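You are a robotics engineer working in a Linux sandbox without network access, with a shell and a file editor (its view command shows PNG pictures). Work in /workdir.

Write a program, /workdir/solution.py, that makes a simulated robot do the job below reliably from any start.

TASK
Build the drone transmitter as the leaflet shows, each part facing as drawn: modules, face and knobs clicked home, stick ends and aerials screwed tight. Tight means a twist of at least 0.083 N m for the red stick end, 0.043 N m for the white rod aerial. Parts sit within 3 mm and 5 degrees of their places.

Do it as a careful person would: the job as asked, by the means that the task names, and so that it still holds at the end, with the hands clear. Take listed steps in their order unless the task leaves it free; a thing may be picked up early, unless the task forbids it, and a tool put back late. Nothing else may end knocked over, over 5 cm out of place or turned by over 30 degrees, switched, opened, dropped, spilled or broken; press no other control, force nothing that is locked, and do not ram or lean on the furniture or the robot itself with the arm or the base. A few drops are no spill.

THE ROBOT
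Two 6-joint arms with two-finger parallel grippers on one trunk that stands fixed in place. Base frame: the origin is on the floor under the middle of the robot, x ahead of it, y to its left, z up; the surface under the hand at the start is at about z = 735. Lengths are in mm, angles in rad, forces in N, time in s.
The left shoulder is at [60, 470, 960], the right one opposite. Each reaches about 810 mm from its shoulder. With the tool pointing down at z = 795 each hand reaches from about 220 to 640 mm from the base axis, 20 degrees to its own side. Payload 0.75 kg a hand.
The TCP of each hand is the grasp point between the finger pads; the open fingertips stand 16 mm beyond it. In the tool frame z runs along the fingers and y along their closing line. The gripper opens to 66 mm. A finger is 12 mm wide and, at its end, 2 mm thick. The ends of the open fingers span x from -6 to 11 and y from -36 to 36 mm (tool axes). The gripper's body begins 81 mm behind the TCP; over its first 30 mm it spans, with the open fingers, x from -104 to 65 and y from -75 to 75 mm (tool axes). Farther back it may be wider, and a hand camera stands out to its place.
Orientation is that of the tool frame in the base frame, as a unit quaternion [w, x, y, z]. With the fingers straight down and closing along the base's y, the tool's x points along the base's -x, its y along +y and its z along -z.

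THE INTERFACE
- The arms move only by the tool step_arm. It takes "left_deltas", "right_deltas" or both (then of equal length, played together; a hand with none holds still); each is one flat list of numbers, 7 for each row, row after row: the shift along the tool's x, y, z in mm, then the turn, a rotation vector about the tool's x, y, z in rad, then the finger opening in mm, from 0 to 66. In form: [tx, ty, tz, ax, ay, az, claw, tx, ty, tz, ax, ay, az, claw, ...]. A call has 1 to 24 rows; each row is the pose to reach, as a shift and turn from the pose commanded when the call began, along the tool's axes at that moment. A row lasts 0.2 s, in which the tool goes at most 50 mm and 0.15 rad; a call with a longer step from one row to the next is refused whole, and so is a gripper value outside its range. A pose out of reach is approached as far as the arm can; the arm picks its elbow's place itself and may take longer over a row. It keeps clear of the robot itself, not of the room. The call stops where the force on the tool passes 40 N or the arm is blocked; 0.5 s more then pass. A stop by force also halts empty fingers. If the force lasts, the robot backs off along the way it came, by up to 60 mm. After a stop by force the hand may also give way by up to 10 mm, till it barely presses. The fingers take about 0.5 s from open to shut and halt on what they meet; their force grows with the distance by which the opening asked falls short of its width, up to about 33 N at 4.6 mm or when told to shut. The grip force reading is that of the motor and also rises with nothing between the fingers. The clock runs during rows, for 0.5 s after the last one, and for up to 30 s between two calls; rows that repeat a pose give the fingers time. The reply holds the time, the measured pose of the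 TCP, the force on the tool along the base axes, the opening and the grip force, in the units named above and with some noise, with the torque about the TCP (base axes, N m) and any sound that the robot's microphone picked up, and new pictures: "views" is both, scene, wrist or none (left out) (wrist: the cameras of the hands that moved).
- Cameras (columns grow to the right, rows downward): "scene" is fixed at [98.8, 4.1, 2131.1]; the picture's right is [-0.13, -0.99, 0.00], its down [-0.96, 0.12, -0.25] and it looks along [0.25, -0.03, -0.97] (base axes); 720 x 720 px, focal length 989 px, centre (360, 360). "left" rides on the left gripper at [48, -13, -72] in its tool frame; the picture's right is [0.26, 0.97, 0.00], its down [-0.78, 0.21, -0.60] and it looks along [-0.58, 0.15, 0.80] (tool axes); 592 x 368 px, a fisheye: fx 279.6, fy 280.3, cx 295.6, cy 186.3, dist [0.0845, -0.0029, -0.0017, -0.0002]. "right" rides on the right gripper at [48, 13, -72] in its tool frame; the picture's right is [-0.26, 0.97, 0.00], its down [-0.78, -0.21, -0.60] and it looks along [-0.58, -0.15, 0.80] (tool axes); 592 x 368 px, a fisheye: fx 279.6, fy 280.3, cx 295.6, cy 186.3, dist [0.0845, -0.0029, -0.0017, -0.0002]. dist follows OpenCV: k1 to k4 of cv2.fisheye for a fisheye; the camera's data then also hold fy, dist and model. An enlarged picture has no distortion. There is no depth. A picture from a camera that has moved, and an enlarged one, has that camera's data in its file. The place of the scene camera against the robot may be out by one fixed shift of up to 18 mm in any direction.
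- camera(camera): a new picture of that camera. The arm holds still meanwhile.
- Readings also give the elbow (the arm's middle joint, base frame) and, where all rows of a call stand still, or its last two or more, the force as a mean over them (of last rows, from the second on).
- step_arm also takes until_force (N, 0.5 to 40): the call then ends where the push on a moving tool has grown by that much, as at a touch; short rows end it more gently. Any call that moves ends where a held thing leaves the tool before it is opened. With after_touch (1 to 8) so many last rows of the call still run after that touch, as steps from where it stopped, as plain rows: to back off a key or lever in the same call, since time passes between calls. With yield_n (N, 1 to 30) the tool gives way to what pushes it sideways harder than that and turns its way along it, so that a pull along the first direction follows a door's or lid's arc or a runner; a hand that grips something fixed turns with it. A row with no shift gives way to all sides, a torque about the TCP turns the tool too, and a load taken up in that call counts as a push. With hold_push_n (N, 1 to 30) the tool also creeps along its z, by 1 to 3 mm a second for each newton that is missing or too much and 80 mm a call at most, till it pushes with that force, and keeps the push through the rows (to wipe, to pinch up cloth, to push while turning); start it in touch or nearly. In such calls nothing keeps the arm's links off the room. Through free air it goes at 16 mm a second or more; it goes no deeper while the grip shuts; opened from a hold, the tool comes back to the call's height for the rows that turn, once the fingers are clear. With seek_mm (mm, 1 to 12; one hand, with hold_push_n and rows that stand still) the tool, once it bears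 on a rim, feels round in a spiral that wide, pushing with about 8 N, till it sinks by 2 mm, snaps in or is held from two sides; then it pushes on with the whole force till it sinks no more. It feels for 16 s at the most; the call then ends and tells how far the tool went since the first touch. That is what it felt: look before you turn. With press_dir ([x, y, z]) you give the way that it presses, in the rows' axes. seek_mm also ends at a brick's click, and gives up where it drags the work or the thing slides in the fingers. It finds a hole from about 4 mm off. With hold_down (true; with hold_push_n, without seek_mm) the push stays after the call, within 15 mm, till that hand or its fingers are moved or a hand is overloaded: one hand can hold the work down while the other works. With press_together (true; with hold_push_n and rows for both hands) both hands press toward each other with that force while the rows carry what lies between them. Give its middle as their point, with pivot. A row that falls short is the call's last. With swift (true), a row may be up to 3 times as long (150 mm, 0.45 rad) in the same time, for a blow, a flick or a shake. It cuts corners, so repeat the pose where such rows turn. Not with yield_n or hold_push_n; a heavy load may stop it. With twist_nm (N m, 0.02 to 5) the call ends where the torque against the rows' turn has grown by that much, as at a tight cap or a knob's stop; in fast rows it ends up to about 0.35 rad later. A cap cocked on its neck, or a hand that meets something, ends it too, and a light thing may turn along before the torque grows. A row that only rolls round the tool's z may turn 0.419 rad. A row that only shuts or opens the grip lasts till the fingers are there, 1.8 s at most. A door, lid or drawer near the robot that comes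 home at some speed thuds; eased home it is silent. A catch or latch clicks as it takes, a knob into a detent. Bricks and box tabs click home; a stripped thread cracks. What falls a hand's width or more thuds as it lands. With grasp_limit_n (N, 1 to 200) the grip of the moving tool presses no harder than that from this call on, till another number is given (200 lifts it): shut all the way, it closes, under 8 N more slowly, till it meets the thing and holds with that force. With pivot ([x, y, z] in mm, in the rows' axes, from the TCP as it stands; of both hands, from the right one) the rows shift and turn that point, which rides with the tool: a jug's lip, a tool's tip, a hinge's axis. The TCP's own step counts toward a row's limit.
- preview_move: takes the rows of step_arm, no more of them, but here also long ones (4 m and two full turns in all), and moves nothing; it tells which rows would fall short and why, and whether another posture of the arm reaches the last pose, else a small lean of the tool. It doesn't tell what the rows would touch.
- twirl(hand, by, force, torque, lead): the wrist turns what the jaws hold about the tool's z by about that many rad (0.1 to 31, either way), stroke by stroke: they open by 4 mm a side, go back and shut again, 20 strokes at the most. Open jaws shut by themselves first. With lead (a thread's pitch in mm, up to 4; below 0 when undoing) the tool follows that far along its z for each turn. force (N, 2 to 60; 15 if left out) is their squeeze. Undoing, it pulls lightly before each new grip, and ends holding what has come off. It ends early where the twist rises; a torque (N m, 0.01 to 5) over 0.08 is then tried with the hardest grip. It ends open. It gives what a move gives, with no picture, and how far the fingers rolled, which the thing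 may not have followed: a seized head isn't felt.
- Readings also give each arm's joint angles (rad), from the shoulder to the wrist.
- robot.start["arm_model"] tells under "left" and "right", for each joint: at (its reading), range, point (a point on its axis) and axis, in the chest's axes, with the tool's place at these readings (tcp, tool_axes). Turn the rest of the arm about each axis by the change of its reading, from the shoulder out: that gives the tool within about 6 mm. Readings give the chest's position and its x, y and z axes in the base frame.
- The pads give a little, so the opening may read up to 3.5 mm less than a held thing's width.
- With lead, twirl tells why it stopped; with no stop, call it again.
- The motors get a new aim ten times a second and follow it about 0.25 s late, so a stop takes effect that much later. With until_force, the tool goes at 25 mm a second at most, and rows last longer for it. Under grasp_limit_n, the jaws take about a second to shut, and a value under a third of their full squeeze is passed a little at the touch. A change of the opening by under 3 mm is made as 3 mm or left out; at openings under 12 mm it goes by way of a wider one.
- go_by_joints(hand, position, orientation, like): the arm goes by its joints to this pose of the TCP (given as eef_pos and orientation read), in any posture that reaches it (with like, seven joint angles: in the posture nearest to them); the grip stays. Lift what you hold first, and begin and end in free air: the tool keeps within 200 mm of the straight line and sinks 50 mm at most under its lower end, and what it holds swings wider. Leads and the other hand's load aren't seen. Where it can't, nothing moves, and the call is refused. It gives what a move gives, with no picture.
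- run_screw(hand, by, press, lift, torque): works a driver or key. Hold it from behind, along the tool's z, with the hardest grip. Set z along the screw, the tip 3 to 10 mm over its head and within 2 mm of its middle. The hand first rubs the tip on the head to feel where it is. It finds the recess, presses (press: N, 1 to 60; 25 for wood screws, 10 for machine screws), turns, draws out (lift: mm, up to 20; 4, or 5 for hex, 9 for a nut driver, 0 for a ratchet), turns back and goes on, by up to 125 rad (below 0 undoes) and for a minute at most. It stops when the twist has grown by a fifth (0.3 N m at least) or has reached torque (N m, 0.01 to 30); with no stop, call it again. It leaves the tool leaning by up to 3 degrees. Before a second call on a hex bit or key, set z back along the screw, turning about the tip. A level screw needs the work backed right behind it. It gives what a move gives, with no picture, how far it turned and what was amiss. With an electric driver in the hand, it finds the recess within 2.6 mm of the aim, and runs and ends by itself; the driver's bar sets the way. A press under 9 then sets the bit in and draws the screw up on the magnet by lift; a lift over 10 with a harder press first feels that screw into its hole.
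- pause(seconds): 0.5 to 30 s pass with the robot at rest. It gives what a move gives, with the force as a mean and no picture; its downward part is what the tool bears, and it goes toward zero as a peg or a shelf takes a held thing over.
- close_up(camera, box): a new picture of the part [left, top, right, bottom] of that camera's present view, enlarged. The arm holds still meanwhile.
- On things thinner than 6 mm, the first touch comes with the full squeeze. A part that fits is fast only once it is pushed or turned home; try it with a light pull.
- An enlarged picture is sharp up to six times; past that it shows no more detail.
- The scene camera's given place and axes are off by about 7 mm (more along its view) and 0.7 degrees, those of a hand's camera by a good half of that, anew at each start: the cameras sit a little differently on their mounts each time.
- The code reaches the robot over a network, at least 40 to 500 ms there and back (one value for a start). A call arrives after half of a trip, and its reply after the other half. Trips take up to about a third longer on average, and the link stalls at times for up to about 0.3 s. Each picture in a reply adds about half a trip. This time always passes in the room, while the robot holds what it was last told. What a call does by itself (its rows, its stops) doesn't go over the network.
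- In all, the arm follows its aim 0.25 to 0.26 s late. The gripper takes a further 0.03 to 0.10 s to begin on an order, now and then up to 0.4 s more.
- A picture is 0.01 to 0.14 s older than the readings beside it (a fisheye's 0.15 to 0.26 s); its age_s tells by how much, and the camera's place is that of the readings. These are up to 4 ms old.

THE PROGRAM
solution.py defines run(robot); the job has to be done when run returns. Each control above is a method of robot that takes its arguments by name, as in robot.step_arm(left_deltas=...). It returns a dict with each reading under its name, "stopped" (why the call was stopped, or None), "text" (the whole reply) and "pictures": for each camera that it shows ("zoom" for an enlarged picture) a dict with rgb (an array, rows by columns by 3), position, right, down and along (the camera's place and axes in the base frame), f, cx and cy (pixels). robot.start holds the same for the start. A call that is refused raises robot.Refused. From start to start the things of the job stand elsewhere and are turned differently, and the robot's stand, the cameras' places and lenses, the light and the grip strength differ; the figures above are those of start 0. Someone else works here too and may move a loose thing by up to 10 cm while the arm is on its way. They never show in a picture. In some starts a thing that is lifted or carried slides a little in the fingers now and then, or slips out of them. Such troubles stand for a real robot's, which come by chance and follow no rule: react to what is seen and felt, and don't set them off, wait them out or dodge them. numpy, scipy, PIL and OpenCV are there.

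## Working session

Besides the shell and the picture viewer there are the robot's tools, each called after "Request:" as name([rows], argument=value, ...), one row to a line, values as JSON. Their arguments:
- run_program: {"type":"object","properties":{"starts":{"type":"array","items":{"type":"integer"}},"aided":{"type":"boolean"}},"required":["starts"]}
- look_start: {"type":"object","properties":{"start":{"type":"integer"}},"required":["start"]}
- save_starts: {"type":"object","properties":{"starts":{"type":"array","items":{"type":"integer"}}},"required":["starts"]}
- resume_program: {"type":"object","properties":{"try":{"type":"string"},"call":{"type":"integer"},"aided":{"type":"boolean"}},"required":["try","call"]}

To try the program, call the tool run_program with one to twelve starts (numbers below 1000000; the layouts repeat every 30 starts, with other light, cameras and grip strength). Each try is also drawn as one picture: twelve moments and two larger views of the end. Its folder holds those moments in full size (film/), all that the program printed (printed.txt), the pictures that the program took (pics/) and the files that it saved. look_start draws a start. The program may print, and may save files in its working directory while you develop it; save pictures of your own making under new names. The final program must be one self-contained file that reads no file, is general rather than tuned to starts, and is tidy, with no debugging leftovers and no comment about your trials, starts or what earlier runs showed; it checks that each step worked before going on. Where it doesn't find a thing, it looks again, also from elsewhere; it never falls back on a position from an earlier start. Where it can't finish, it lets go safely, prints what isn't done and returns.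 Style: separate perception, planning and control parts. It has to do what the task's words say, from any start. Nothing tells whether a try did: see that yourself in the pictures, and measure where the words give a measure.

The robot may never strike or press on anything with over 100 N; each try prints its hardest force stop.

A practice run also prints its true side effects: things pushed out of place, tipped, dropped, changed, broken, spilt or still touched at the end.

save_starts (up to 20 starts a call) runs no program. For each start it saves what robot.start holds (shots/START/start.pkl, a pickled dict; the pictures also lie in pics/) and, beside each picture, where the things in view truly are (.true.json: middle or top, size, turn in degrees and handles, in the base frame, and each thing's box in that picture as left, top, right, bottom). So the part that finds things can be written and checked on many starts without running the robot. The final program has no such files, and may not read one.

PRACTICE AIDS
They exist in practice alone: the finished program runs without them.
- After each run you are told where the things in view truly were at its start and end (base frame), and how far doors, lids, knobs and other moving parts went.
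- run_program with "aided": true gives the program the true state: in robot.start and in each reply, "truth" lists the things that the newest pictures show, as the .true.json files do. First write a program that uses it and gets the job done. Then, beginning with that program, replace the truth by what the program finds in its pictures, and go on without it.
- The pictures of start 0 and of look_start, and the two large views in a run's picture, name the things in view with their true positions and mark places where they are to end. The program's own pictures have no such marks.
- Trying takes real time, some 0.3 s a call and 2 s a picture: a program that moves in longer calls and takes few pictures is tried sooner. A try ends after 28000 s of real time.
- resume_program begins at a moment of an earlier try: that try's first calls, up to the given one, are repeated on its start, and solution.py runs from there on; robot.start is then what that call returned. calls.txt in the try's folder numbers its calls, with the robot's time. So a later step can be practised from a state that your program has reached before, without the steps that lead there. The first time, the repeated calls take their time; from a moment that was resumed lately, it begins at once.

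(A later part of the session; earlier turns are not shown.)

View /tmp/ends.png

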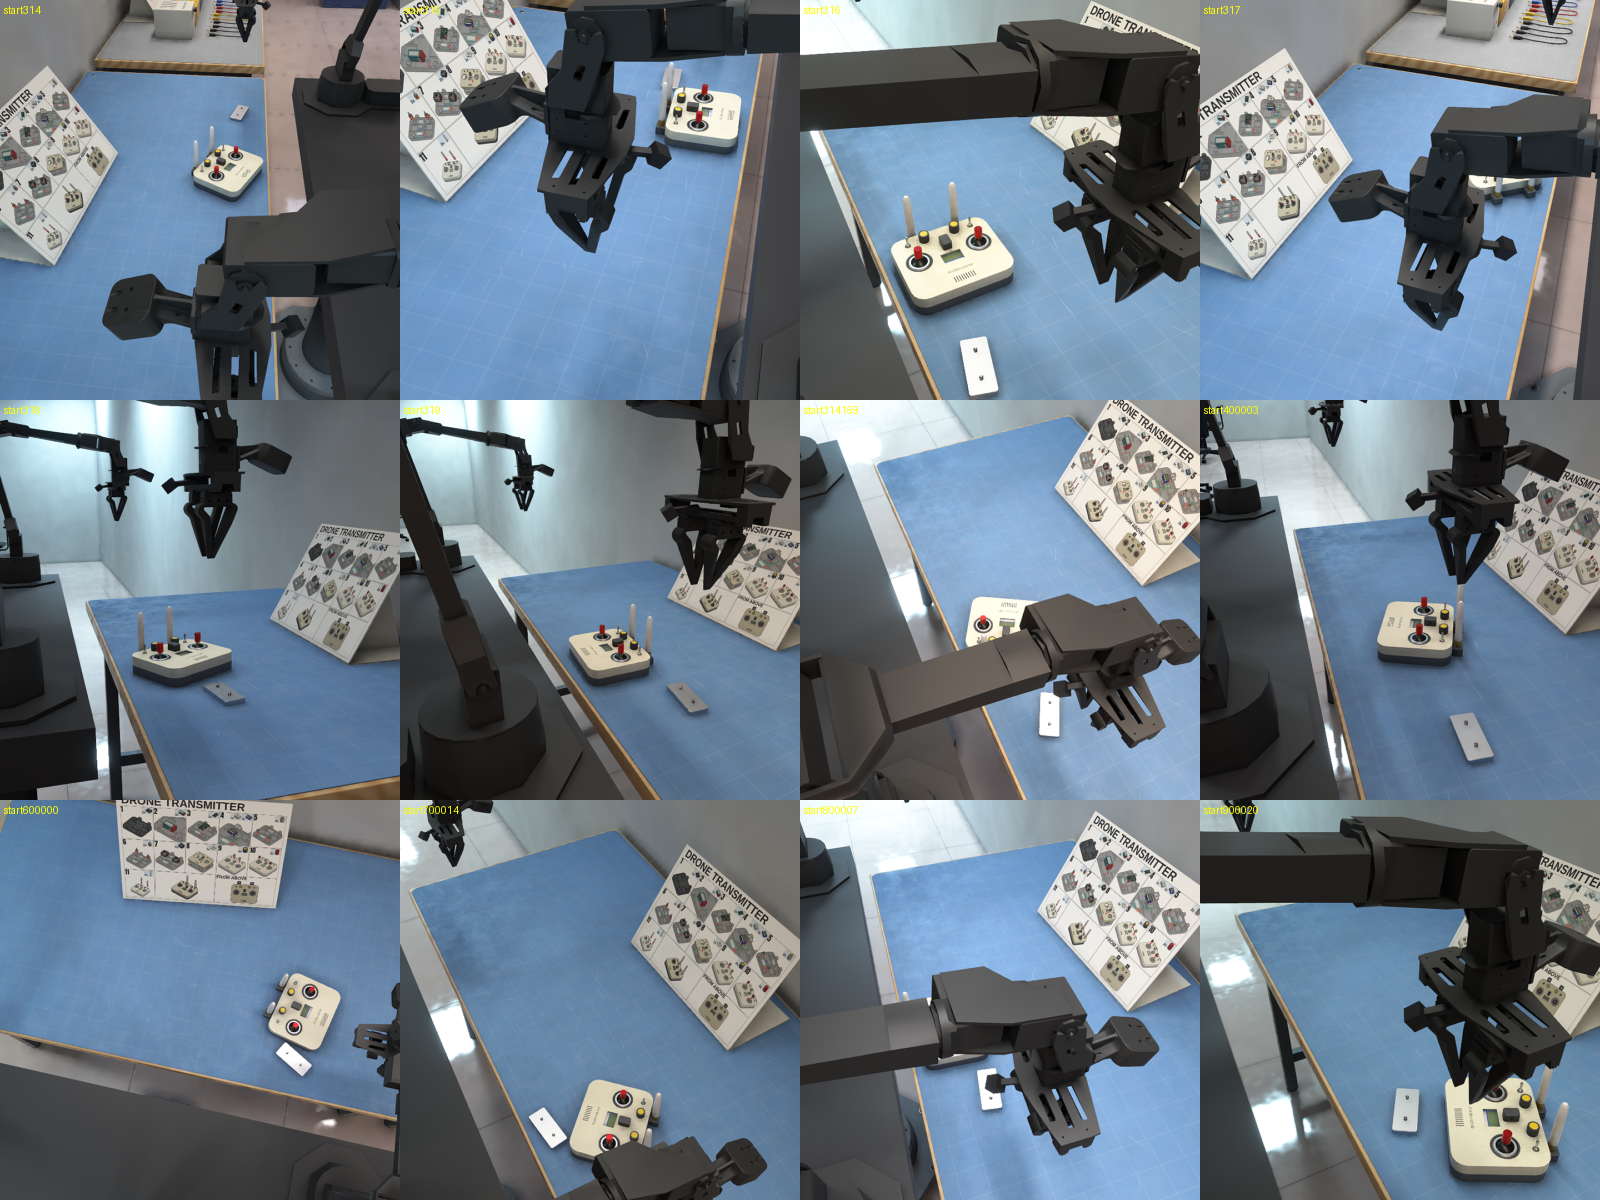

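View /tmp/ends2.png

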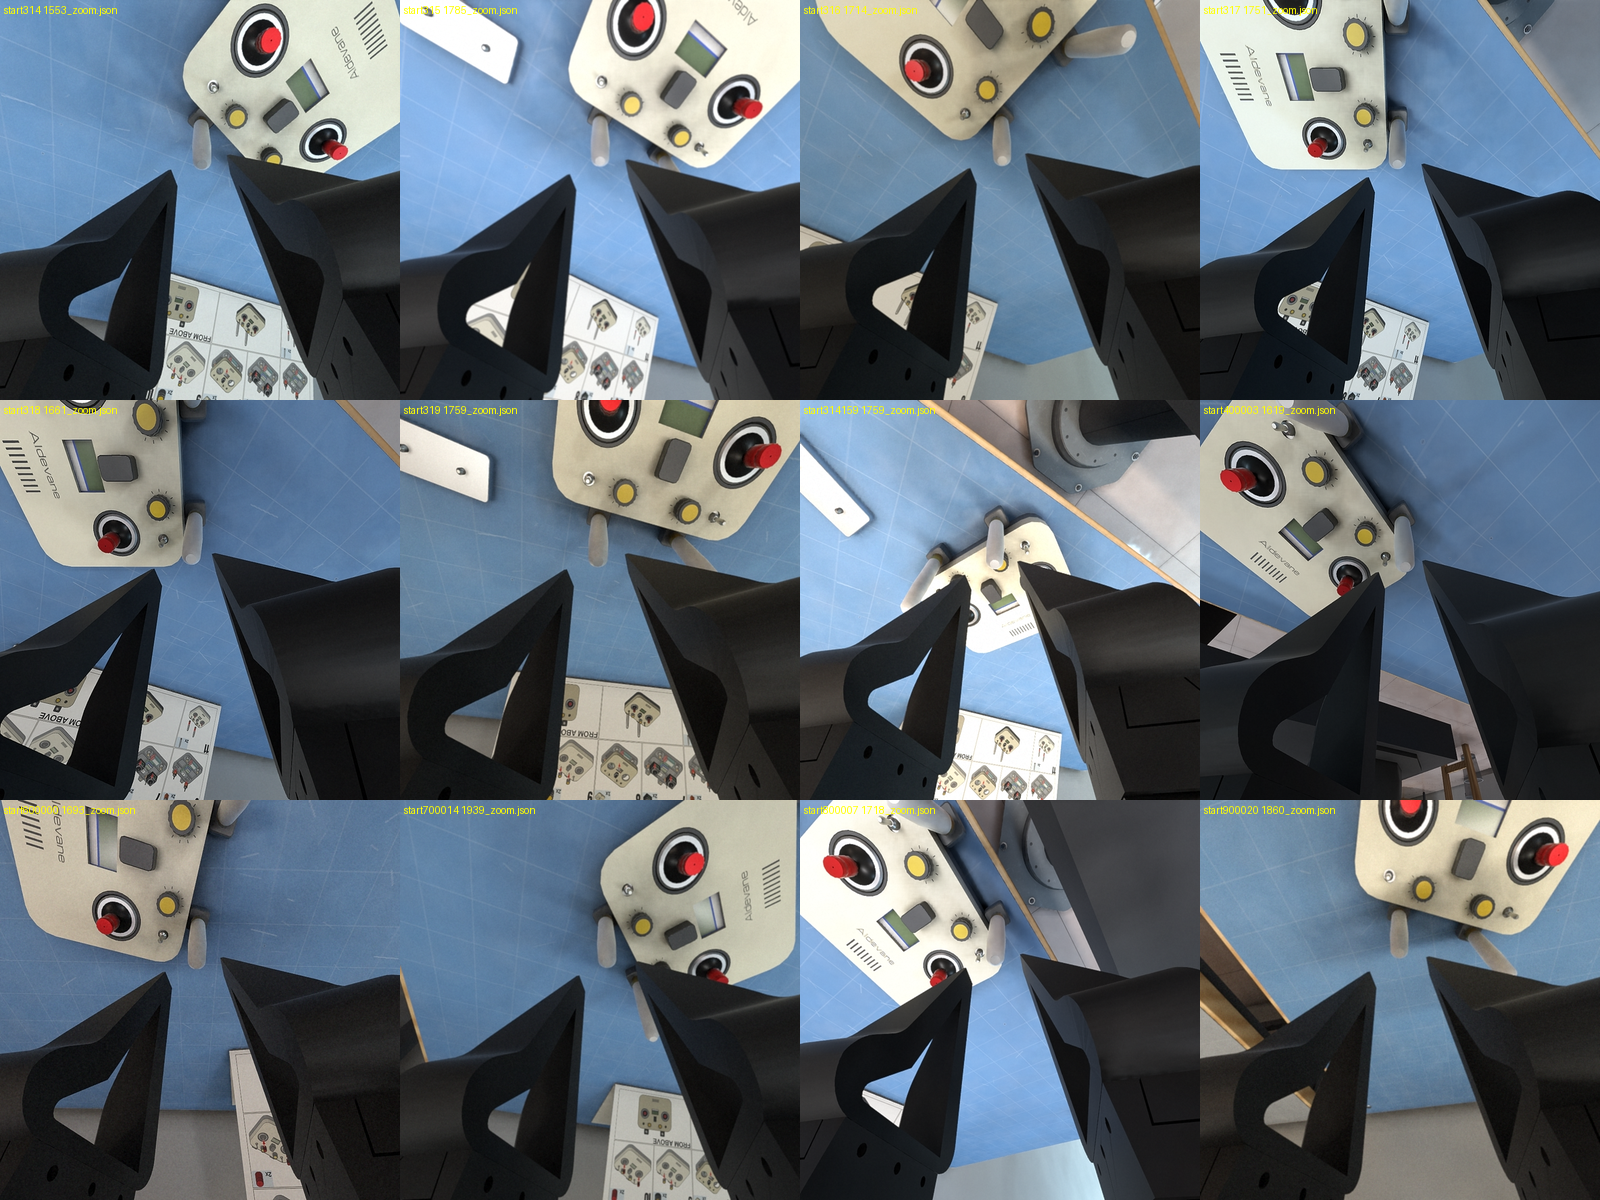

